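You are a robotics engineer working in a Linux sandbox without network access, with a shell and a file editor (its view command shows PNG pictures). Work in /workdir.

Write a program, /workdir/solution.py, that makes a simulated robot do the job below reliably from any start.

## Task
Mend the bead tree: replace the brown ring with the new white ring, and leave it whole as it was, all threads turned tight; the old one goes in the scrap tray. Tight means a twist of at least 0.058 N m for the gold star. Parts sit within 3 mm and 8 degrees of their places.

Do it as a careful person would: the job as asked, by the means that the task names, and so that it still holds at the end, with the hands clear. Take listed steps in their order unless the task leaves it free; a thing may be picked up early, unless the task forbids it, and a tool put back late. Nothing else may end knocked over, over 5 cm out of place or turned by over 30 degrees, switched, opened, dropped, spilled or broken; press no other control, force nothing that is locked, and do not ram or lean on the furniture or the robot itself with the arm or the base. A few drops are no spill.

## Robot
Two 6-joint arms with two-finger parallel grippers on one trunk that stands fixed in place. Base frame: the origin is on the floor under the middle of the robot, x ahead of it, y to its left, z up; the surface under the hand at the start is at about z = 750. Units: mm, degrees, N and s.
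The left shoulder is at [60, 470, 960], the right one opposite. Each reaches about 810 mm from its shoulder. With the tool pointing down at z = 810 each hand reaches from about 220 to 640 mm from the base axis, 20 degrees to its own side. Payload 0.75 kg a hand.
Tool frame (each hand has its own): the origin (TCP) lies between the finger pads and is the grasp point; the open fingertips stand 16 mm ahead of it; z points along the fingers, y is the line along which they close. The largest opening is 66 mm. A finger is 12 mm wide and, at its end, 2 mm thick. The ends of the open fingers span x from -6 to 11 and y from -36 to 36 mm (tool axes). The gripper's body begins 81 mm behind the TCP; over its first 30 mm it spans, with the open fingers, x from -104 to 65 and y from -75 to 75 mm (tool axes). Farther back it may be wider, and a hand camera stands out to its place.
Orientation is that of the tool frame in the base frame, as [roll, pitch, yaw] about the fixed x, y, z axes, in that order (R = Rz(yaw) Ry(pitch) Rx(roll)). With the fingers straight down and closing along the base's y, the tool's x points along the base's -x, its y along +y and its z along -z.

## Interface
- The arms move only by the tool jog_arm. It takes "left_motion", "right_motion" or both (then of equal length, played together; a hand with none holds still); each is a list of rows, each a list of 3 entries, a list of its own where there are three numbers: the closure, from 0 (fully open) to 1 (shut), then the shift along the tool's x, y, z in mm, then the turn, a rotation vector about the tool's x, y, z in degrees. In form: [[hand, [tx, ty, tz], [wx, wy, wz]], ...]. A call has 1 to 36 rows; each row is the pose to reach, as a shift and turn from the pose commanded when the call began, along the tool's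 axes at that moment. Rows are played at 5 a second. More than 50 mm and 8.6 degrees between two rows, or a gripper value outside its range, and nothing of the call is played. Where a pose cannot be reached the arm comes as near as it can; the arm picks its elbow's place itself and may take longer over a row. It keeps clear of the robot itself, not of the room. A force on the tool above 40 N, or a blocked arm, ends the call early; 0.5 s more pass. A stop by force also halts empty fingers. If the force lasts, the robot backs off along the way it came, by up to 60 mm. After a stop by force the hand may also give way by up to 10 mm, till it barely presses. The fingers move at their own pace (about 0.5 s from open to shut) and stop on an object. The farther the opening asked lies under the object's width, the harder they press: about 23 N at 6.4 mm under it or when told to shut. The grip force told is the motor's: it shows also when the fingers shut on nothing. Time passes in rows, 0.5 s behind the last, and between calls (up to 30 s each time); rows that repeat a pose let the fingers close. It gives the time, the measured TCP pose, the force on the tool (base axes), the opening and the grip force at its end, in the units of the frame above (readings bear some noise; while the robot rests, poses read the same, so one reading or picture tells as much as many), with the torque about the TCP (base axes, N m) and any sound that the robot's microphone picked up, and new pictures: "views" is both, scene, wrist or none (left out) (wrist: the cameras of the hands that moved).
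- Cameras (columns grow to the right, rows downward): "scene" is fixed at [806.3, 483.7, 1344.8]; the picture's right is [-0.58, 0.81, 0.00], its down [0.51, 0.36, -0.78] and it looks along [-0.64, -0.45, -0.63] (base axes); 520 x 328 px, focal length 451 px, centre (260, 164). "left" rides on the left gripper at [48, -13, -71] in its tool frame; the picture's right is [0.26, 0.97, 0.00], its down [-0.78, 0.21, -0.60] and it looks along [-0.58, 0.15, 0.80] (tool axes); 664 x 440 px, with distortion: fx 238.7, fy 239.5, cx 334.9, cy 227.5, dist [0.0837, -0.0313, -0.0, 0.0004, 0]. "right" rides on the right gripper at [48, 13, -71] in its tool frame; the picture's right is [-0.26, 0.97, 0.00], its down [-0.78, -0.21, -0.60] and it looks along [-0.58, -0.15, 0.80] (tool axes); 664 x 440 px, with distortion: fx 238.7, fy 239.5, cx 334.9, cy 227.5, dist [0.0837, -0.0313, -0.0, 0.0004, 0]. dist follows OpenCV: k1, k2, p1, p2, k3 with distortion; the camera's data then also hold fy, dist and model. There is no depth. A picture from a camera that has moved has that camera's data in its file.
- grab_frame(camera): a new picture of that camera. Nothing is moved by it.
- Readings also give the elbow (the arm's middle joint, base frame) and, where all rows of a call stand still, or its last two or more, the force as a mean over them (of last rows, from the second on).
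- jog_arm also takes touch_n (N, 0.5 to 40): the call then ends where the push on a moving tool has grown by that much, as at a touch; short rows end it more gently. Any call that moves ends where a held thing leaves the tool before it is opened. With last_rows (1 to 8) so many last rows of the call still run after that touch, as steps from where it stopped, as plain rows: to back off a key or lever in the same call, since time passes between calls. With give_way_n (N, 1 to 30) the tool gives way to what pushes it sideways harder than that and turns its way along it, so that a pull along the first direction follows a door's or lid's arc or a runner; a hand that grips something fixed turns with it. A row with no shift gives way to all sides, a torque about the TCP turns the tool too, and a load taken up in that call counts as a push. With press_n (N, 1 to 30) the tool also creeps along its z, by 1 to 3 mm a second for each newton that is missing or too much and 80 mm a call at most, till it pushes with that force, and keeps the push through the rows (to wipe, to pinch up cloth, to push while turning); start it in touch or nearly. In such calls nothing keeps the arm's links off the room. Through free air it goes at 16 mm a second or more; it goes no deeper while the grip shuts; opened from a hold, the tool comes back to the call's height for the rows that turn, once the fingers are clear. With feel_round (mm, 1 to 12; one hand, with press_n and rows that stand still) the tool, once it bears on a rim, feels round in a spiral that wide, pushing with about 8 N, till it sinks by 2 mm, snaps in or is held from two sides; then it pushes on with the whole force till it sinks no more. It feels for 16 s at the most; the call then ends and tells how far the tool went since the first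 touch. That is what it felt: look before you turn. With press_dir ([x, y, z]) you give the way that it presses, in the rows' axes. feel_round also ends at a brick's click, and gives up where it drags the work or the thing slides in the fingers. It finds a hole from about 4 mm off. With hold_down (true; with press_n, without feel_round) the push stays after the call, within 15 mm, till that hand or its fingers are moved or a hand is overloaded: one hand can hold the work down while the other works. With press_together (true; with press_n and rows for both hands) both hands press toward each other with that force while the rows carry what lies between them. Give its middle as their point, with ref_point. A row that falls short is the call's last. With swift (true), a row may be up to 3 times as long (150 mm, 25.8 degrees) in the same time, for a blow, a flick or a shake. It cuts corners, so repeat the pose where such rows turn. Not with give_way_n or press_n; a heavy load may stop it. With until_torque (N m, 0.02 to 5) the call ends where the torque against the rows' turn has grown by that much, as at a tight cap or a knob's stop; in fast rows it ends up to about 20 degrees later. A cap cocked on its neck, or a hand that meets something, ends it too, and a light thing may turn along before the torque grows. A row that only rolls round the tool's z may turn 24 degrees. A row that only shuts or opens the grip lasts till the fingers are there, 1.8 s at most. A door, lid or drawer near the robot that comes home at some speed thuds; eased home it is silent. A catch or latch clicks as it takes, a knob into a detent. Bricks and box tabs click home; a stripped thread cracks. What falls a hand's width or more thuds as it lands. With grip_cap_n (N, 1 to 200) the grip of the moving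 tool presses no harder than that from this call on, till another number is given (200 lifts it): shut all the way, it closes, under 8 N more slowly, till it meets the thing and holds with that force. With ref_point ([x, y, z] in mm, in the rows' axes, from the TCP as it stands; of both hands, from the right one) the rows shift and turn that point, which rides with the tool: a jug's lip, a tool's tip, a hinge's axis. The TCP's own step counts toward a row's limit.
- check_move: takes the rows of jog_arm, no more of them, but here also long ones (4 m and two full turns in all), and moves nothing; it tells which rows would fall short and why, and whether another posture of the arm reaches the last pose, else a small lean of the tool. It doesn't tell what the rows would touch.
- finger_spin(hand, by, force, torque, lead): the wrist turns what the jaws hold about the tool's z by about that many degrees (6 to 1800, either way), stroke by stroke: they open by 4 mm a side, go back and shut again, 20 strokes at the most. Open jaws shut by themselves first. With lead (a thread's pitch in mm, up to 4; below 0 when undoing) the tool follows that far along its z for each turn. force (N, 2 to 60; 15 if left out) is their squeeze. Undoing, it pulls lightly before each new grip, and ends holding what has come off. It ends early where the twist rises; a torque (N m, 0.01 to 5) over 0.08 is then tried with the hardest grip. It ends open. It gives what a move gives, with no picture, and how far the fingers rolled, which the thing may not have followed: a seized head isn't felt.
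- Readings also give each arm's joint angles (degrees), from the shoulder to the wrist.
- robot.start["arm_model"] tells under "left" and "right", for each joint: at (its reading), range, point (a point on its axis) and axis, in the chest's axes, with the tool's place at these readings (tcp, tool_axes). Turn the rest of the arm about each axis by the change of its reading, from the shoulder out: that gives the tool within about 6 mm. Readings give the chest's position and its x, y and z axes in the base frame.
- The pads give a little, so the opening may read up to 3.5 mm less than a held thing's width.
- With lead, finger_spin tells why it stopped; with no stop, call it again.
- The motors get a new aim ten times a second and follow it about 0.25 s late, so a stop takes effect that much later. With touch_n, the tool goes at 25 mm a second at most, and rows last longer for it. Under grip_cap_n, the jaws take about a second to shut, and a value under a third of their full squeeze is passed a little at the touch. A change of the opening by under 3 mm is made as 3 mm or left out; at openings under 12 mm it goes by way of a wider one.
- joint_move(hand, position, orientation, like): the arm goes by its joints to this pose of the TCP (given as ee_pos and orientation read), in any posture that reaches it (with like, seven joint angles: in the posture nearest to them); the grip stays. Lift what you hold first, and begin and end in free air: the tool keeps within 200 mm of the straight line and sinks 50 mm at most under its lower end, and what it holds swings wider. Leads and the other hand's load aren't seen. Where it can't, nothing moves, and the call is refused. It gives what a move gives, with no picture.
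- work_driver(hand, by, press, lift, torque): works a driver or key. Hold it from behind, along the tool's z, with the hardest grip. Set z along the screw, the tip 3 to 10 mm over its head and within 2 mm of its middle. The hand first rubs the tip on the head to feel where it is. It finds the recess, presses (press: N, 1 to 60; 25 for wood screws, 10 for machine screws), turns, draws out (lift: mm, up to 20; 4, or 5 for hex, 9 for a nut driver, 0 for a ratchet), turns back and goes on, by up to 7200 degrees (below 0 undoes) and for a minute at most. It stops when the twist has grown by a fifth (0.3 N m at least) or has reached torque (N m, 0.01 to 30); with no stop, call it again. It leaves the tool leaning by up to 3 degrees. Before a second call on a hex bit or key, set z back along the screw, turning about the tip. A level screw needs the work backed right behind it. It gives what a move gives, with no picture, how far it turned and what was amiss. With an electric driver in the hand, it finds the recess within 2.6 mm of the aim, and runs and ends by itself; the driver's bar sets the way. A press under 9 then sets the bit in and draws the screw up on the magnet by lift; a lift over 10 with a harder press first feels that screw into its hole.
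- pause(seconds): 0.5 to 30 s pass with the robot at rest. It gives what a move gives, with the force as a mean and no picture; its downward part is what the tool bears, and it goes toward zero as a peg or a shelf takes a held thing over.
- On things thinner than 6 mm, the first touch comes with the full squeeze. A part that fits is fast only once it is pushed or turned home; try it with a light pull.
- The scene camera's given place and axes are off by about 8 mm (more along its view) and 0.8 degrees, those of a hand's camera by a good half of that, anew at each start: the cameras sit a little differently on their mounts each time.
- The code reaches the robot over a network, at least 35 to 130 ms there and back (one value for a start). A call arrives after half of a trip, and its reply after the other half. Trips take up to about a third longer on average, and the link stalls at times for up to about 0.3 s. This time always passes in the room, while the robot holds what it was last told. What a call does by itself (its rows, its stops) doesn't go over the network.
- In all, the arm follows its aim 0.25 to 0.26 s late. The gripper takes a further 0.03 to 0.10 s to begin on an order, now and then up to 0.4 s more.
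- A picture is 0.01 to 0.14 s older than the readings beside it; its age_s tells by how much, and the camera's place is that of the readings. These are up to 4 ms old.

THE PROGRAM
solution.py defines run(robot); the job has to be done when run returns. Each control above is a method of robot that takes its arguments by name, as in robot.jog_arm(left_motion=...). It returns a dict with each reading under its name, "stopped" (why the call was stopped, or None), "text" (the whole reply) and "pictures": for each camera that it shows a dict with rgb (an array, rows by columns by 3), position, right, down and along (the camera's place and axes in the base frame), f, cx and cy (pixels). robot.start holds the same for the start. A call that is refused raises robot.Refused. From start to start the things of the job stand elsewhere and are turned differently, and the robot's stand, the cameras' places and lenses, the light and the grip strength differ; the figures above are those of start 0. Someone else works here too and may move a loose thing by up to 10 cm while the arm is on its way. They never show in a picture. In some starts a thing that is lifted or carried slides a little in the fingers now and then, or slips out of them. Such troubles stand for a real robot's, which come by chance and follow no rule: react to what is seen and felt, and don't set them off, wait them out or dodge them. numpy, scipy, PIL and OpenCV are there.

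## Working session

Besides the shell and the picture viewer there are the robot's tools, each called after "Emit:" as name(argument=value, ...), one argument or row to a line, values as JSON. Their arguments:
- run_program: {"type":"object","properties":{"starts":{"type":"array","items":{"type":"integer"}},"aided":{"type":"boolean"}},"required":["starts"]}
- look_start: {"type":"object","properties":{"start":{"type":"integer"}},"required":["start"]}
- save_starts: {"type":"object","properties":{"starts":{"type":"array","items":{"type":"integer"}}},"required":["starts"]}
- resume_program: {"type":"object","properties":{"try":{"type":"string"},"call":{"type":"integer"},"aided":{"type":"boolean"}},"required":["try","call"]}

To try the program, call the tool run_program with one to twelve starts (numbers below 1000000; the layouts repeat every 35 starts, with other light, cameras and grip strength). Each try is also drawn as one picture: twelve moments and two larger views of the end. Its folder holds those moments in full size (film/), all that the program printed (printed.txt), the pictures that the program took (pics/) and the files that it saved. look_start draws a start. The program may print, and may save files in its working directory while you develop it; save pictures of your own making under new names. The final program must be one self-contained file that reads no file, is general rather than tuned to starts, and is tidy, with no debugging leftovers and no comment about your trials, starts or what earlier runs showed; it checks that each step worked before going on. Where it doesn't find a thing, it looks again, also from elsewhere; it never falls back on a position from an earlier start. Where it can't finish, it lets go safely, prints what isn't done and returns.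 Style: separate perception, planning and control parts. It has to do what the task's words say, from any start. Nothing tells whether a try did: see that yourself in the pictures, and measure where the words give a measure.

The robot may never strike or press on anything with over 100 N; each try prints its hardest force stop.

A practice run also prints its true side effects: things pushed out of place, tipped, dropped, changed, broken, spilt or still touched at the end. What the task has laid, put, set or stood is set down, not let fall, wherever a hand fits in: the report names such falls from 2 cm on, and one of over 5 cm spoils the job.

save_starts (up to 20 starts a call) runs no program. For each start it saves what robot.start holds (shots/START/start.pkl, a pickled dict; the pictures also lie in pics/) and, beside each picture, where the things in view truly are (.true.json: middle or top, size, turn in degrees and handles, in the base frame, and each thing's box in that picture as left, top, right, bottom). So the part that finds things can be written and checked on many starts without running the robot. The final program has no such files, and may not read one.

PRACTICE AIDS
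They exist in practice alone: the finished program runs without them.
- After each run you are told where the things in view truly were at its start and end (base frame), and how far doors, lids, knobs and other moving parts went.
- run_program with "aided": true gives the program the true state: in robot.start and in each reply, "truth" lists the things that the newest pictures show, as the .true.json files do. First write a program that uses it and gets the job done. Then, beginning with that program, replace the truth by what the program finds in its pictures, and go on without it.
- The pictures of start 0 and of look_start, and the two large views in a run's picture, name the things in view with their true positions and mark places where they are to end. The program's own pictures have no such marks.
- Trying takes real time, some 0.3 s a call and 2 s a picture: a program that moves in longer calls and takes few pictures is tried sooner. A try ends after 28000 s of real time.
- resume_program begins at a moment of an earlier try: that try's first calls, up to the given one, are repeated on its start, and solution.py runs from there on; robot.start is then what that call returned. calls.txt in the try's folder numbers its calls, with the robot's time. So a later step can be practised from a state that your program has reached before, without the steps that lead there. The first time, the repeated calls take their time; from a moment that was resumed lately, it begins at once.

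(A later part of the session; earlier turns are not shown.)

```bash
cd /workdir && wc -l src/*.py dev/*.py && cat src/a_head.py src/b_models.py
```

```text
    78 src/a_head.py
   117 src/b_models.py
   533 src/c_percep.py
   246 src/d_control.py
    94 src/e_plan.py
   420 src/f_job.py
    21 dev/an_fric.py
    15 dev/an_fric2.py
    44 dev/base.py
    12 dev/build.py
    38 dev/dbg.py
    25 dev/e1.py
    32 dev/e10.py
    26 dev/e2.py
    25 dev/e3.py
    27 dev/e4.py
    15 dev/e5.py
    17 dev/e6.py
    48 dev/e7.py
    45 dev/e8.py
    33 dev/e9.py
    59 dev/fit_fingers.py
    23 dev/fit_fingers2.py
    22 dev/fit_ring.py
    20 dev/fit_rod.py
    33 dev/fit_star.py
    53 dev/fit_tree.py
    34 dev/fit_tree2.py
    19 dev/fit_tree3.py
    32 dev/geo.py
    22 dev/kin.py
    14 dev/lib.py
    13 dev/mkres.py
    12 dev/mont.py
    15 dev/t1.py
     7 dev/t2.py
    16 dev/t_coarse.py
    87 dev/wrap.py
  2392 total
"""Mend the bead tree: swap its brown ring for the new white one.

Units are mm and degrees.  A pose is a 4x4 matrix.  The file has four parts:
models of the things, perception, control of a hand, and the plan of the job.
"""
from dataclasses import dataclass, field, replace
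from functools import partial

import cv2
import numpy as np
from scipy.optimize import least_squares
from scipy.spatial import ConvexHull
from scipy.spatial.transform import Rotation

# ---------------------------------------------------------------------------
# Geometry
# ---------------------------------------------------------------------------

UP = np.array([0.0, 0.0, 1.0])


def pose(rot=None, at=(0, 0, 0)):
    out = np.eye(4)
    out[:3, 3] = at
    if rot is not None:
        out[:3, :3] = rot
    return out


def shift(x=0.0, y=0.0, z=0.0):
    return pose(at=(x, y, z))


def turn(vector):
    """Rotation matrix of a rotation vector in degrees."""
    return Rotation.from_rotvec(np.array(vector, float), degrees=True).as_matrix()


def turn_of(rot):
    """Rotation vector in degrees of a rotation matrix."""
    return Rotation.from_matrix(rot[:3, :3]).as_rotvec(degrees=True)


def spin(degrees):
    return pose(turn([0, 0, degrees]))


def inverse(frame):
    return pose(frame[:3, :3].T, -frame[:3, :3].T @ frame[:3, 3])


def apply(frame, points):
    return np.asarray(points, float) @ frame[:3, :3].T + frame[:3, 3]


def unit(vectors):
    vectors = np.asarray(vectors, float)
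    return vectors / np.maximum(np.linalg.norm(vectors, axis=-1, keepdims=True), 1e-9)


def angle_between(a, b):
    return float(np.degrees(np.arccos(np.clip(unit(a) @ unit(b), -1, 1))))


def aligning(a, b):
    """The least rotation that takes direction a to direction b."""
    return turn(unit(np.cross(a, b)) * angle_between(a, b))


def circle(radius, count, z=0.0):
    a = np.arange(count) * 2 * np.pi / count
    return np.c_[radius * np.cos(a), radius * np.sin(a), np.full(count, z)]


def wrap(degrees, period=360.0):
    return (degrees + period / 2) % period - period / 2


# ---------------------------------------------------------------------------
# Models of the things
# ---------------------------------------------------------------------------

GREY, GREEN, RED, BLUE, GOLD, BROWN, DULL = range(7)
COLOURS = np.array([[100, 100, 100], [25, 100, 55], [150, 35, 45], [45, 75, 160],
                    [170, 140, 50], [95, 78, 58], [60, 50, 30]], np.float32)
VIVID = [GREEN, RED, BLUE, GOLD]
TINTS = COLOURS - COLOURS.mean(axis=1, keepdims=True)


class Hull:
    """A convex solid of one colour, given by its corners."""

    def __init__(self, corners, colour):
        hull = ConvexHull(corners)
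        self.colour = colour
        self.middle = np.mean(corners, axis=0)
        self.radius = np.linalg.norm(corners - self.middle, axis=1).max()
        _, first, face = np.unique(hull.equations.round(4) + 0.0, axis=0,
                                   return_index=True, return_inverse=True)
        self.planes = hull.equations[first]
        face = face.ravel()
        ends, sides = [], []
        for i, (triangle, neighbours) in enumerate(zip(hull.simplices, hull.neighbors)):
            for k, j in enumerate(neighbours):
                if i < j and face[i] != face[j]:
                    ends.append(corners[np.delete(triangle, k)])
                    sides.append((face[i], face[j]))
        self.edges, self.edge_faces = np.array(ends), np.array(sides)


def cylinder(radius, low, high, colour, sides=32):
    radius /= np.cos(np.pi / sides) ** (2 / 3)
    return Hull(np.vstack([circle(radius, sides, low), circle(radius, sides, high)]), colour)


@dataclass(eq=False)
class Shape:
    """A rigid thing made of equal balls and convex solids."""
    name: str
    hulls: list
    balls: np.ndarray = field(default_factory=lambda: np.zeros((0, 3)))
    ball_radius: float = 0.0
    ball_colour: int = GREY
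    width: float = 0.0          # what the jaws close on
    period: float = 360.0       # it looks the same after this turn about its axis


RING_HEIGHT = 9.0
BEAD_RADIUS = 4.2


def bead_ring(name, beads, bead_circle, colour):
    """A ring about its middle: beads round a gold disc whose wall looks dark."""
    top, disc = RING_HEIGHT / 2, bead_circle - 3.33
    hulls = [cylinder(disc, top - 0.1, top, GOLD), cylinder(disc - 0.1, -top, top - 0.1, DULL, 16)]
    return Shape(name, hulls, circle(bead_circle, beads), BEAD_RADIUS, colour,
                 2 * bead_circle + 7, 360 / beads)


BASE_RING = bead_ring("large green ring", 17, 24.93, GREEN)
BROWN_RING = bead_ring("brown ring", 14, 20.93, BROWN)
WHITE_RING = bead_ring("white ring", 14, 20.93, GREY)
RED_RING = bead_ring("red ring", 11, 16.93, RED)
BLUE_RING = bead_ring("blue ring", 8, 12.9, BLUE)
TOP_RING = bead_ring("small green ring", 5, 9.16, GREEN)


def covered(ring):
    """A ring as it looks under another part, with its disc in the dark."""
    return replace(ring, hulls=ring.hulls[1:2])


def gold_star():
    """The star about the middle of its foot: a domed hub, and a plate in the x-z plane."""
    def point(radius, degrees):
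        return [radius * np.sin(np.radians(degrees)), 18.7 + radius * np.cos(np.radians(degrees))]

    dome = [circle(6.5 * np.cos(a), 24, 8.3 + 5.8 * np.sin(a)) for a in np.radians([0, 20, 40, 60])]
    hulls = [Hull(np.vstack([circle(6.5, 24)] + dome), GOLD)]
    for a in range(0, 360, 72):
        kite = [point(-1.0, a), point(8.2, a - 36), point(14.6, a), point(8.2, a + 36)]
        hulls.append(Hull(np.array([[x, y, z] for x, z in kite for y in (-2.7, 2.7)]), GOLD))
    return Shape("gold star", hulls, width=6.0, period=180.0)


STAR = gold_star()

# Heights on the tree, from the middle of its lowest ring.
TABLE_LEVEL = -38.5
STAR_SEAT = 40.5
ROD_TOP = 47.5

ROD = Shape("rod", [cylinder(1.7, 4.5, ROD_TOP - 7, GOLD, 12),
                    Hull(np.vstack([circle(1.9, 12, ROD_TOP - 7), circle(1.9, 12, ROD_TOP - 1),
                                    circle(1.2, 12, ROD_TOP)]), GOLD)])

TRAY_SIZE, TRAY_FLOOR, TRAY_RIM = (110.0, 90.0), 4.0, 20.0

# The end of the finger on the +y side, in the tool frame, with the jaws shut.
TIP_Z = 17.0
TIP_X = 4.0
FINGER_END = np.array([[5.05, 0, 0.07], [-5.0, 0, -0.07], [4.9, 1.84, 0.07], [-5.0, 1.84, -0.07],
                       [8.8, 1.88, -19.9], [-11.95, 1.88, -20.15], [8.8, 10.5, -19.9],
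                       [-11.95, 10.5, -20.15]]) + [TIP_X, 0, TIP_Z]


def finger(side, length):
    tip, root = FINGER_END[:4], FINGER_END[4:]
    corners = np.vstack([tip, tip + (root - tip) * length / 20]) * [1, side, 1]
    return Shape("finger", [Hull(corners, GREY)])


FINGERS = {side: finger(side, 45.0) for side in (1, -1)}
```

```bash
cd /workdir && cat src/c_percep.py
```

```text
# ---------------------------------------------------------------------------
# Perception
# ---------------------------------------------------------------------------

def sample(image, pixels):
    pixels = np.asarray(pixels, np.float32)
    return cv2.remap(image, pixels[..., 0], pixels[..., 1], cv2.INTER_LINEAR,
                     borderMode=cv2.BORDER_REPLICATE)


def colour_maps(rgb):
    """How much each pixel is green, red, blue and gold (0 to 1), along a last axis."""
    hue, saturation, value = cv2.split(cv2.cvtColor(rgb / 255, cv2.COLOR_RGB2HSV))
    vivid = np.clip((saturation - 0.15) / 0.15, 0, 1) * np.clip((saturation * value - 0.04) / 0.06, 0, 1)
    return np.stack([vivid * np.clip((width - abs(wrap(hue - middle))) / 8, 0, 1)
                     for middle, width in ((143, 42), (354, 24), (224, 30), (47, 17))], axis=-1)


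class View:
    """A picture with the table balanced to one grey, its lens, and its camera's pose."""

    TABLE_GREY = 150.0

    def __init__(self, picture, camera=None, fingers=()):
        self.focal = np.array([picture["f"], picture.get("fy", picture["f"])])
        self.centre = np.array([picture["cx"], picture["cy"]])
        self.distortion = np.array(picture.get("dist", np.zeros(5)), float)
        if camera is None:
            axes = np.array([picture["right"], picture["down"], picture["along"]]).T
            camera = pose(Rotation.from_matrix(axes).as_matrix(), picture["position"])
        self.camera = camera
        self.fingers = list(fingers)
        rgb = picture["rgb"].astype(np.float32)
        coarse = rgb[::4, ::4].reshape(-1, 3)
        light = coarse.min(axis=1)
        table = np.median(coarse[light > 0.75 * np.percentile(light, 90)], axis=0)
        self.rgb = rgb * (self.TABLE_GREY / table)
        self.grey = self.rgb.mean(axis=2)
        self.tint = cv2.GaussianBlur(self.rgb - self.grey[..., None], (0, 0), 0.6)
        self.colours = colour_maps(cv2.GaussianBlur(self.rgb, (0, 0), 0.6))
        self.size = np.array(self.grey.shape[::-1])

    @property
    def eye(self):
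        return self.camera[:3, 3]

    def project(self, points):
        local = apply(inverse(self.camera), points)
        flat = local[..., :2] / np.maximum(local[..., 2:], 1e-3)
        r2 = np.minimum((flat ** 2).sum(axis=-1, keepdims=True), 2.6)
        k1, k2, p1, p2, k3 = self.distortion
        skew = 2 * flat * (flat @ [p2, p1])[..., None] + r2 * [p2, p1]
        return (flat * (1 + r2 * (k1 + r2 * (k2 + r2 * k3))) + skew) * self.focal + self.centre

    def rays(self, pixels):
        flat = cv2.undistortPoints(((pixels - self.centre) / self.focal).reshape(-1, 1, 2),
                                   np.eye(3), self.distortion).reshape(-1, 2)
        return unit(np.c_[flat, np.ones(len(flat))]) @ self.camera[:3, :3].T

    def inside(self, pixels, margin=0):
        return ((pixels >= margin) & (pixels <= self.size - 1 - margin)).all(axis=-1)

    def on_level(self, pixels, height):
        """Where the rays of these pixels meet a level plane."""
        rays = self.rays(np.asarray(pixels, float))
        return self.eye + rays * ((height - self.eye[2]) / np.minimum(rays[:, 2:], -1e-3))

    def pixels_per_mm(self, point):
        return self.focal[0] / apply(inverse(self.camera), point)[2]


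def cast(bodies, eye, rays):
    """Depth, colour and number of the first solid that each ray meets among (shape, pose)s."""
    depth = np.full(len(rays), np.inf)
    colour = np.full(len(rays), GREY)
    solid = np.full(len(rays), -1)

    def record(which, distance, number, hue):
        nearer = distance < depth[which]
        which = which[nearer]
        depth[which], colour[which] = distance[nearer], hue
        solid[which] = np.broadcast_to(number, nearer.shape)[nearer]

    for index, (shape, frame) in enumerate(bodies):
        origin, along = apply(inverse(frame), eye), rays @ frame[:3, :3]
        if len(shape.balls):
            to_balls = shape.balls - origin
            reach = along @ to_balls.T
            chord = shape.ball_radius ** 2 - (to_balls ** 2).sum(axis=1) + reach ** 2
            hits = np.where(chord > 0, reach - np.sqrt(np.maximum(chord, 0)), np.inf)
            record(np.arange(len(rays)), hits.min(axis=1), 100 * index + hits.argmin(axis=1),
                   shape.ball_colour)
        for k, hull in enumerate(shape.hulls):
            to_hull = hull.middle - origin
            which = np.flatnonzero(to_hull @ to_hull - (along @ to_hull) ** 2 < hull.radius ** 2)
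            slope = along[which] @ hull.planes[:, :3].T
            crossing = -(hull.planes[:, :3] @ origin + hull.planes[:, 3]) / (slope + 1e-12)
            enter = np.where(slope < 0, crossing, -np.inf).max(axis=1)
            leave = np.where(slope >= 0, crossing, np.inf).min(axis=1)
            record(which, np.where((enter < leave) & (enter > 0), enter, np.inf),
                   100 * index + 50 + k, hull.colour)
    return depth, colour, solid


def outline(shape, frame, eye, spacing=1.2):
    """Points on the outlines of a shape's solids, their outward directions and solid numbers."""
    origin = apply(inverse(frame), eye)
    points, outward, solid = [], [], []
    if len(shape.balls):
        sight = unit(shape.balls - origin)
        across = unit(np.cross(sight, [0.6, 0.8, 0.01]))
        ring = circle(1.0, int(2 * np.pi * shape.ball_radius / spacing))
        out = ring[:, :1, None] * across + ring[:, 1:2, None] * np.cross(sight, across)
        points.append((shape.balls + out * shape.ball_radius).reshape(-1, 3))
        outward.append(out.reshape(-1, 3))
        solid.append(np.tile(np.arange(len(shape.balls)), len(ring)))
    for k, hull in enumerate(shape.hulls):
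        facing = hull.planes[:, :3] @ origin + hull.planes[:, 3] > 0
        edges = hull.edges[facing[hull.edge_faces[:, 0]] != facing[hull.edge_faces[:, 1]]]
        span = edges[:, 1] - edges[:, 0]
        counts = (np.linalg.norm(span, axis=1) / spacing + 0.7).astype(int)
        if not counts.sum():
            continue
        which = np.repeat(np.arange(len(edges)), counts)
        part = np.concatenate([(np.arange(n) + 0.5) / n for n in counts if n])
        on_edge = edges[which, 0] + span[which] * part[:, None]
        out = unit(np.cross(span[which], on_edge - origin))
        points.append(on_edge)
        outward.append(out * np.sign(((on_edge - hull.middle) * out).sum(axis=1))[:, None])
        solid.append(np.full(len(on_edge), 50 + k))
    return apply(frame, np.vstack(points)), np.vstack(outward) @ frame[:3, :3].T, np.concatenate(solid)


def image_normals(view, points, outward):
    """Pixels of outline points and the outline's unit normals there."""
    pixels = view.project(points)
    tangent = view.project(points + 0.05 * np.cross(outward, unit(points - view.eye))) - pixels
    normals = unit(tangent[:, ::-1] * [1, -1])
    sense = ((view.project(points + 0.05 * outward) - pixels) * normals).sum(axis=1)
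    return pixels, normals * np.sign(sense)[:, None]


def falling_edges(profiles, steps):
    """Place and strength of the steepest fall in each row, sampled at half pixels."""
    fall = profiles[:, :-4] - profiles[:, 4:]
    steps = steps[2:-2]
    peak = np.clip((fall * (1 - 0.4 * (steps / steps[-1]) ** 2)).argmax(axis=1), 1, len(steps) - 2)
    before, at, after = (fall[np.arange(len(fall)), peak + k] for k in (-1, 0, 1))
    nudge = np.clip(0.5 * (before - after) / np.minimum(before - 2 * at + after, -1e-6), -1, 1)
    return steps[peak] + 0.5 * nudge, at


@dataclass
class Edges:
    """Visible outline points of some bodies and how far off each is seen in the picture."""
    points: np.ndarray
    normals: np.ndarray
    body: np.ndarray
    offset: np.ndarray
    found: np.ndarray

    def match(self, body=None, within=0.8):
        """Share of the expected outline that the picture confirms."""
        chosen = np.ones(len(self.body), bool) if body is None else self.body == body
        return float((self.found & (abs(self.offset) < within))[chosen].sum() / max(chosen.sum(), 12))


def seek_edges(view, bodies, others, reach):
    """Look for the colour edges of bodies within reach pixels; others only hide or back them."""
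    parts = [outline(shape, frame, view.eye) for shape, frame in bodies]
    points, outward = (np.vstack([part[k] for part in parts]) for k in (0, 1))
    solid = np.concatenate([100 * i + part[2] for i, part in enumerate(parts)])
    pixels, normals = image_normals(view, points, outward)
    scene = list(bodies) + list(others) + view.fingers
    _, front, first = cast(scene, view.eye, view.rays(pixels - 1.2 * normals))
    depth, back, _ = cast(scene, view.eye, view.rays(pixels + 1.2 * normals))
    contrast = TINTS[front] - TINTS[back]
    keep = ((first == solid) & (depth > np.linalg.norm(points - view.eye, axis=1) - 1.5)
            & (np.linalg.norm(contrast, axis=1) > 40) & view.inside(pixels, 4))
    points, pixels, normals, contrast = points[keep], pixels[keep], normals[keep], contrast[keep]
    if not keep.any():
        return Edges(points, normals, solid[keep], np.zeros(0), np.zeros(0, bool))
    steps = np.arange(-reach - 1, reach + 1.01, 0.5)
    tints = sample(view.tint, pixels[:, None] + steps[:, None] * normals[:, None])
    profiles = (tints * contrast[:, None]).sum(axis=2) / (contrast ** 2).sum(axis=1)[:, None]
    offset, strength = falling_edges(profiles, steps)
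    return Edges(points, normals, solid[keep] // 100, offset, strength > 0.12)


@dataclass
class Fit:
    """Pose of a group of parts, the parts as (shape, pose in the group), and the evidence."""
    frame: np.ndarray
    parts: list
    edges: Edges

    @property
    def at(self):
        return self.frame[:3, 3]

    @property
    def axis(self):
        return self.frame[:3, 2]

    @property
    def bodies(self):
        return [(shape, self.frame @ place) for shape, place in self.parts]

    @property
    def match(self):
        return self.edges.match()


def refine(view, frame, parts, others=(), spread=(8, 8, 8, 4, 4, 30), play=0.0, reaches=(4, 3, 2, 1.5, 1.5)):
    """Fit a group's pose, and each part's place in it, to the colour edges in a view.

    spread is how far the pose may plausibly be from the given one, in the group's own axes;
    play is the same for each part's x, y, z and spin.
    """
    start, parts, count = frame, list(parts), len(parts)
    slack = np.r_[spread, np.broadcast_to(play, (count, 4)).ravel()]
    stiffness = 1 / np.maximum(slack, 1e-3) ** 2
    own = np.zeros(4 * count)
    for reach in reaches:
        edges = seek_edges(view, [(shape, frame @ place) for shape, place in parts], others, reach)
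        points, normals, body, offset = (a[edges.found] for a in (
            edges.points, edges.normals, edges.body, edges.offset))
        if len(points) < 8:
            break
        axes, pixels = frame[:3, :3].T, view.project(points)
        pull = np.stack([((view.project(points + 0.01 * a) - pixels) * normals).sum(axis=1)
                         for a in axes], axis=1) / 0.01
        twist = np.radians(np.cross(apply(inverse(frame), points), pull))
        each = (body[:, None] == np.arange(count))[..., None] * np.c_[pull, twist[:, 2]][:, None]
        jacobian = np.c_[pull, twist, each.reshape(len(points), -1)]
        moved = inverse(start) @ frame
        drift, step = np.r_[moved[:3, 3], turn_of(moved), own], np.zeros(len(slack))
        for scale in (reach, reach / 2, reach / 3, reach / 4, reach / 4):
            weight = 4 / (1 + ((jacobian @ step - offset) / scale) ** 2)
            step = np.linalg.solve(jacobian.T @ (jacobian * weight[:, None]) + np.diag(stiffness),
                                   jacobian.T @ (weight * offset) - stiffness * drift)
        frame = frame @ pose(turn(step[3:6]), step[:3])
        parts = [(shape, shift(x, y, z) @ place @ spin(a))
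                 for (shape, place), (x, y, z, a) in zip(parts, step[6:].reshape(-1, 4))]
        own += step[6:]
    return Fit(frame, parts, seek_edges(view, [(s, frame @ p) for s, p in parts], others, 1.5))


def slide(view, frame, parts, others=(), reach=15.0, depths=(0,)):
    """Shift a group by up to reach mm across the view to where its colours match best.

    Returns the pose and the share of its colours that is seen there.
    """
    best, sight = (-np.inf, frame, 0.0), unit(frame[:3, 3] - view.eye)
    for depth in depths:
        trial = shift(*(depth * sight)) @ frame
        bodies = [(shape, trial @ place) for shape, place in parts]
        rim = view.project(np.vstack([outline(s, f, view.eye, 3.0)[0] for s, f in bodies]))
        low, high = np.floor(rim.min(axis=0)) - 5, np.ceil(rim.max(axis=0)) + 5
        if (high - low).max() > 400 or not view.inside(rim).any():
            continue
        grid = np.stack(np.meshgrid(np.arange(low[0], high[0]), np.arange(low[1], high[1])), axis=-1)
        _, colour, solid = cast(bodies + list(others) + view.fingers, view.eye, view.rays(grid))
        own = (solid >= 0) & (solid < 100 * len(bodies))
        template = np.where(colour[:, None] == VIVID, 1.0, -0.5)
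        template[solid < 0, VIVID.index(RED)] = 0
        template *= np.where(own, ~np.isin(colour, (BROWN, DULL)), solid < 0)[:, None]
        template = template.reshape(*grid.shape[:2], 4).astype(np.float32)
        margin = int(reach * view.pixels_per_mm(trial[:3, 3])) + 1
        window = np.stack(np.meshgrid(np.arange(low[0] - margin, high[0] + margin),
                                      np.arange(low[1] - margin, high[1] + margin)), axis=-1)
        seen = sample(view.colours, window) * view.inside(window)[..., None].astype(np.float32)
        scores, area = cv2.matchTemplate(seen, template, cv2.TM_CCORR), (template > 0).sum()
        row, column = np.unravel_index(scores.argmax(), scores.shape)
        if scores.max() - 0.4 * area > best[0]:
            middle = trial[:3, 3] + trial[:3, 2] * np.mean([place[2, 3] for _, place in parts])
            ray = view.rays(view.project(middle) + [column - margin, row - margin])[0]
            step = view.eye + ray * np.linalg.norm(middle - view.eye) - middle
            best = (scores.max() - 0.4 * area, shift(*step) @ trial, scores.max() / max(area, 30))
    return best[1:]


def best_spins(view, frame, parts, others=()):
    """Spin each part of a group about its axis to where its outline matches best."""
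    def spun(share):
        return [(shape, place @ spin(share * shape.period)) for shape, place in parts]

    shares = np.arange(8) / 8
    scores = []
    for share in shares:
        edges = seek_edges(view, [(s, frame @ p) for s, p in spun(share)], others, 3)
        scores.append([edges.match(k, 1.0) + edges.match(k, 2.0) for k in range(len(parts))])
    return [spun(shares[best])[k] for k, best in enumerate(np.argmax(scores, axis=0))]


def nominal_mount(side):
    """The hand camera's pose in the tool frame, by design."""
    s = 1 if side == "left" else -1
    axes = np.array([[0.2555 * s, 0.9668, 0], [-0.7763, 0.2052 * s, -0.5962], [-0.5764, 0.1523 * s, 0.8029]])
    return pose(Rotation.from_matrix(axes.T).as_matrix(), (48.0, -13.0 * s, -71.0))


def finger_bodies(tool, opening):
    return [(shape, tool @ shift(y=side * opening / 2)) for side, shape in FINGERS.items()]


def find_mount(pictures, side):
    """The camera's true pose in the tool frame from (picture, opening)s that show the fingertips.

    Returns it with the share of the fingers' outline that was confirmed.
    """
    nominal = nominal_mount(side)
    views = [View(picture, nominal) for picture, _ in pictures]

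    def mount(x):
        return pose(turn(x[3:]) @ nominal[:3, :3], nominal[:3, 3] + x[:3])

    def tips(view, opening):
        parts = [outline(shape, frame, view.eye, 0.8) for shape, frame in finger_bodies(np.eye(4), opening)]
        points, outward = (np.vstack([part[k] for part in parts]) for k in (0, 1))
        return points[points[:, 2] > TIP_Z - 20], outward[points[:, 2] > TIP_Z - 20]

    grid = np.stack(np.meshgrid(*[np.arange(-15, 15.1, 1.5)] * 3), axis=-1).reshape(-1, 3)
    scores = np.zeros(len(grid))
    for view, (_, opening) in zip(views, pictures):
        points, outward = (a[::3] for a in tips(view, opening))
        _, normals = image_normals(view, points, outward)
        pixels = view.project(points - grid[:, None])
        soft = np.minimum(cv2.GaussianBlur(view.grey, (0, 0), 1.5), 100)
        scores += (sample(soft, pixels + 3 * normals) - sample(soft, pixels - 3 * normals)).mean(axis=1)
    x = np.r_[grid[scores.argmax()], 0, 0, 0]
    for reach in (5, 3, 2):
        seen, expected = [], 0
        for view, (_, opening) in zip(views, pictures):
            view.camera = mount(x)
            points, outward = tips(view, opening)
            pixels, normals = image_normals(view, points, outward)
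            steps = np.arange(-reach - 1, reach + 1.01, 0.5)
            offset, strength = falling_edges(
                -sample(view.grey, pixels[:, None] + steps[:, None] * normals[:, None]), steps)
            clear = strength > 12
            seen.append((points[clear], (pixels + offset[:, None] * normals)[clear], normals[clear]))
            expected += len(points)

        def misfit(x):
            for view in views:
                view.camera = mount(x)
            return np.concatenate([((view.project(points) - pixels) * normals).sum(axis=1)
                                   for view, (points, pixels, normals) in zip(views, seen)] + [x[3:]])

        result = least_squares(misfit, x, loss="soft_l1", f_scale=0.3)
        x = result.x
    return mount(x), float((abs(result.fun) < 0.7).sum() / expected)




class Overhead:
    """A view redrawn as seen from straight above, true to scale for things at one height."""

    CELL = 2.0
    GRID = np.stack(np.meshgrid(np.arange(100.0, 800.0, CELL), np.arange(-500.0, 600.0, CELL),
                                indexing="ij"), axis=-1)

    def __init__(self, view, height):
        points = np.dstack([self.GRID, np.full(self.GRID.shape[:2], height)])
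        local = apply(inverse(view.camera), points)
        self.view, self.pixels = view, view.project(points)
        self.seen = view.inside(self.pixels, 2) & (1.55 * local[..., 2] > np.hypot(local[..., 0], local[..., 1]))
        self.grey = self.redraw(view.grey / view.TABLE_GREY)
        self.colours = dict(zip(VIVID, cv2.split(self.redraw(view.colours))))

    def redraw(self, image):
        drawn = sample(image, self.pixels)
        drawn[~self.seen] = 0
        return drawn

    def mean(self, layer, outer, inner=-1.0):
        """Mean of a layer over the ring between these radii round each cell."""
        steps = np.arange(-(outer // self.CELL), outer // self.CELL + 1) * self.CELL
        radius = np.hypot(*np.meshgrid(steps, steps))
        kernel = ((radius <= outer) & (radius > inner)).astype(np.float32)
        return cv2.filter2D(layer.astype(np.float32), -1, kernel / kernel.sum(), borderType=cv2.BORDER_CONSTANT)

    def peaks(self, scores, least, count=4):
        """The best (score, place)s of a layer, 30 mm apart at least."""
        scores, found = scores.copy(), []
        while len(found) < count and scores.max() >= least:
            place = self.GRID.reshape(-1, 2)[scores.argmax()]
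            found.append((float(scores.max()), place))
            scores[np.linalg.norm(self.GRID - place, axis=2) < 30] = -1
        return found


def spot_rings(view, ring, table):
    """(score, place)s where this ring seems to lie on the table."""
    above = Overhead(view, table + RING_HEIGHT)
    disc, gold = ring.hulls[0].radius, above.colours[GOLD]
    if ring.ball_colour in VIVID:
        beads = 2 * above.mean(above.colours[ring.ball_colour], disc + 7, disc + 1)
    else:
        plain = above.seen * (1 - sum(above.colours[colour] for colour in (GREEN, RED, BLUE)))
        light = above.mean(above.grey, disc + 7, disc + 2) / np.maximum(
            above.mean(np.minimum(above.grey, 1), disc + 20, disc + 12), 0.3)
        beads = above.mean(plain, disc + 7, disc + 1) * (0.5 + 4 * (light - 0.7) * (1 if ring is WHITE_RING else -1))
    spill = above.mean(gold, disc + 14, disc + (9 if ring is BROWN_RING else 4))
    scores = (above.mean(gold, disc - 1) - 3 * spill) * np.clip(beads, 0, 1)
    return above.peaks(cv2.GaussianBlur(scores, (0, 0), 0.7), 0.45)


def spot_trees(view, parts, table):
    """(score, pose)s where a tree of these parts seems to stand, the best first."""
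    above, found = Overhead(view, table - TABLE_LEVEL), []
    green = above.mean(above.colours[GREEN], 30) - above.mean(above.colours[GREEN], 60, 45)
    for _, place in above.peaks(green, 0.04, 6):
        frame, score = slide(view, shift(*place, table - TABLE_LEVEL), parts, reach=35)
        at = view.on_level(view.project(frame[:3, 3]), table - TABLE_LEVEL)[0]
        found.append((score, shift(*at)))
    return sorted((f for f in found if f[0] > 0.3), key=lambda f: -f[0])


def spot_stars(view, table):
    """(score, place)s of small gold things without beads round them."""
    above = Overhead(view, table + 15)
    gold, beads = above.colours[GOLD], sum(above.colours[colour] for colour in (GREEN, RED, BLUE))
    scores = 1.5 * above.mean(gold, 9) - 3 * above.mean(gold, 30, 15) - 3 * above.mean(beads, 18)
    return above.peaks(scores, 0.3)


def spot_tray(view, table):
    """The pose of the red tray's floor (x along its length), or None; it may be partly hidden."""
    above, best = Overhead(view, table + TRAY_RIM - 4), (0.3, None)
    red = above.colours[RED]
    plain = ((above.grey > 0.5) & (sum(above.colours.values()) < 0.1)).astype(np.float32)
    cells = np.stack(np.meshgrid(*[np.arange(-42, 43) * above.CELL] * 2, indexing="ij"), axis=-1)
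    for heading in range(0, 180, 6):
        outside = (abs(cells @ turn([0, 0, heading])[:2, :2]) - np.array(TRAY_SIZE) / 2).max(axis=-1)
        within = np.clip(0.5 - outside / above.CELL, 0, 1).astype(np.float32)
        border = (1 - within) * (outside < 14)
        scores = (cv2.filter2D(red - 0.7 * plain, -1, within, borderType=cv2.BORDER_CONSTANT)
                  + cv2.filter2D(0.1 * plain - red, -1, border, borderType=cv2.BORDER_CONSTANT)) / within.sum()
        if scores.max() > best[0]:
            place = above.GRID.reshape(-1, 2)[scores.argmax()]
            best = (scores.max(), shift(*place, table + TRAY_FLOOR) @ spin(heading))
    return best[1]


class Clearance:
    """How far each place on the table lies from anything that isn't plain table in a view."""

    def __init__(self, view, table, ignored=None, radius=0.0):
        above = Overhead(view, table)
        shade = cv2.GaussianBlur(np.log(view.grey + 10), (0, 0), 1.0)
        slope = np.hypot(cv2.Sobel(shade, -1, 1, 0), cv2.Sobel(shade, -1, 0, 1)) / 8
        tint = np.linalg.norm(view.tint, axis=2) / (view.grey + 10)
        plain = (above.grey > 0.5) & (above.redraw(slope) < 0.045) & (above.redraw(tint) < 0.16)
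        if ignored is not None:
            plain |= np.linalg.norm(above.GRID - ignored, axis=2) < radius
        marks = cv2.morphologyEx((~plain).astype(np.uint8), cv2.MORPH_CLOSE, np.ones((3, 3)))
        _, labels, stats, _ = cv2.connectedComponentsWithStats(marks)
        free = (marks == 0) | (stats[labels, cv2.CC_STAT_AREA] <= 20)
        _, labels, stats, _ = cv2.connectedComponentsWithStats(free.astype(np.uint8), connectivity=4)
        largest = np.argmax(np.r_[-1, stats[1:, cv2.CC_STAT_AREA]])
        self.map = cv2.distanceTransform((free & (labels == largest)).astype(np.uint8), cv2.DIST_L2, 5) * above.CELL

    def at(self, points):
        cells = np.round((np.asarray(points)[..., :2] - Overhead.GRID[0, 0]) / Overhead.CELL).astype(int)
        cells = np.clip(cells, 0, np.array(self.map.shape) - 1)
        return self.map[cells[..., 0], cells[..., 1]]


def fit_loose(view, shape, at, reach=12.0):
    """Fit a ring or the star that stands level near a point, at whatever turn."""
    parts, fits = [(shape, np.eye(4))], []
    for heading in range(0, 180, 30) if shape is STAR else (0,):
        frame, _ = slide(view, shift(*at) @ spin(heading), parts, reach=reach, depths=(-8, 0, 8))
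        frame = frame @ best_spins(view, frame, parts)[0][1] if shape.ball_colour in VIVID else frame
        fits.append(refine(view, frame, parts, spread=(5, 5, 5, 2, 2, 20)))
    return max(fits, key=lambda fit: fit.match)


class Tree:
    """What is on the rod, from the bottom up, and where the whole stands."""

    def __init__(self, frame):
        rings = (BASE_RING, BROWN_RING, RED_RING, BLUE_RING, TOP_RING)
        self.frame = frame
        self.parts = [(ring, shift(z=RING_HEIGHT * k)) for k, ring in enumerate(rings)]
        self.parts.append((STAR, shift(z=STAR_SEAT)))

    @property
    def at(self):
        return self.frame[:3, 3]

    @property
    def top(self):
        return self.parts[-1][0]

    @property
    def top_frame(self):
        return self.frame @ self.parts[-1][1]

    @property
    def model(self):
        """The parts as they look, with the rod where it shows."""
        shown = [(covered(shape), place) for shape, place in self.parts[:-1]] + self.parts[-1:]
        return shown if self.top is STAR else shown + [(ROD, np.eye(4))]

    @property
    def bodies(self):
        return [(shape, self.frame @ place) for shape, place in self.model]

    def on_rod(self, height):
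        return apply(self.frame, [0, 0, height])

    def survey(self, view, reach, tilt):
        """Fit the tree and the places of its parts to a clear view."""
        frame, _ = slide(view, self.frame, self.model, reach=reach, depths=(-reach / 2, 0, reach / 2))
        parts = [(shape, shift(z=place[2, 3]) @ pose(place[:3, :3])) for shape, place in self.model]
        play = [(0.3, 0.3, 1.5, 10) if shape is STAR else (0, 0, 0, 0) if shape is ROD else (0.5, 0.5, 0, 10)
                for shape, _ in parts]
        spread = (8, 8, 8, tilt, tilt, 0)
        frame = refine(view, frame, best_spins(view, frame, parts), (), spread, (0, 0, 0, 10)).frame
        return refine(view, frame, best_spins(view, frame, parts), (), spread, play)

    def track(self, view, others=(), reach=0.0):
        """Fit the upright tree as one piece to a view in which other bodies hide some of it."""
        frame = slide(view, self.frame, self.model, others, reach)[0] if reach else self.frame
        return refine(view, frame, self.model, others, (4, 4, 1.5, 0, 0, 5), reaches=(3, 2, 1.5, 1.5))

    def accept(self, fit):
        self.frame = fit.frame
        self.parts = [(shape, place) for (shape, _), (_, place) in zip(self.parts, fit.parts)]
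```

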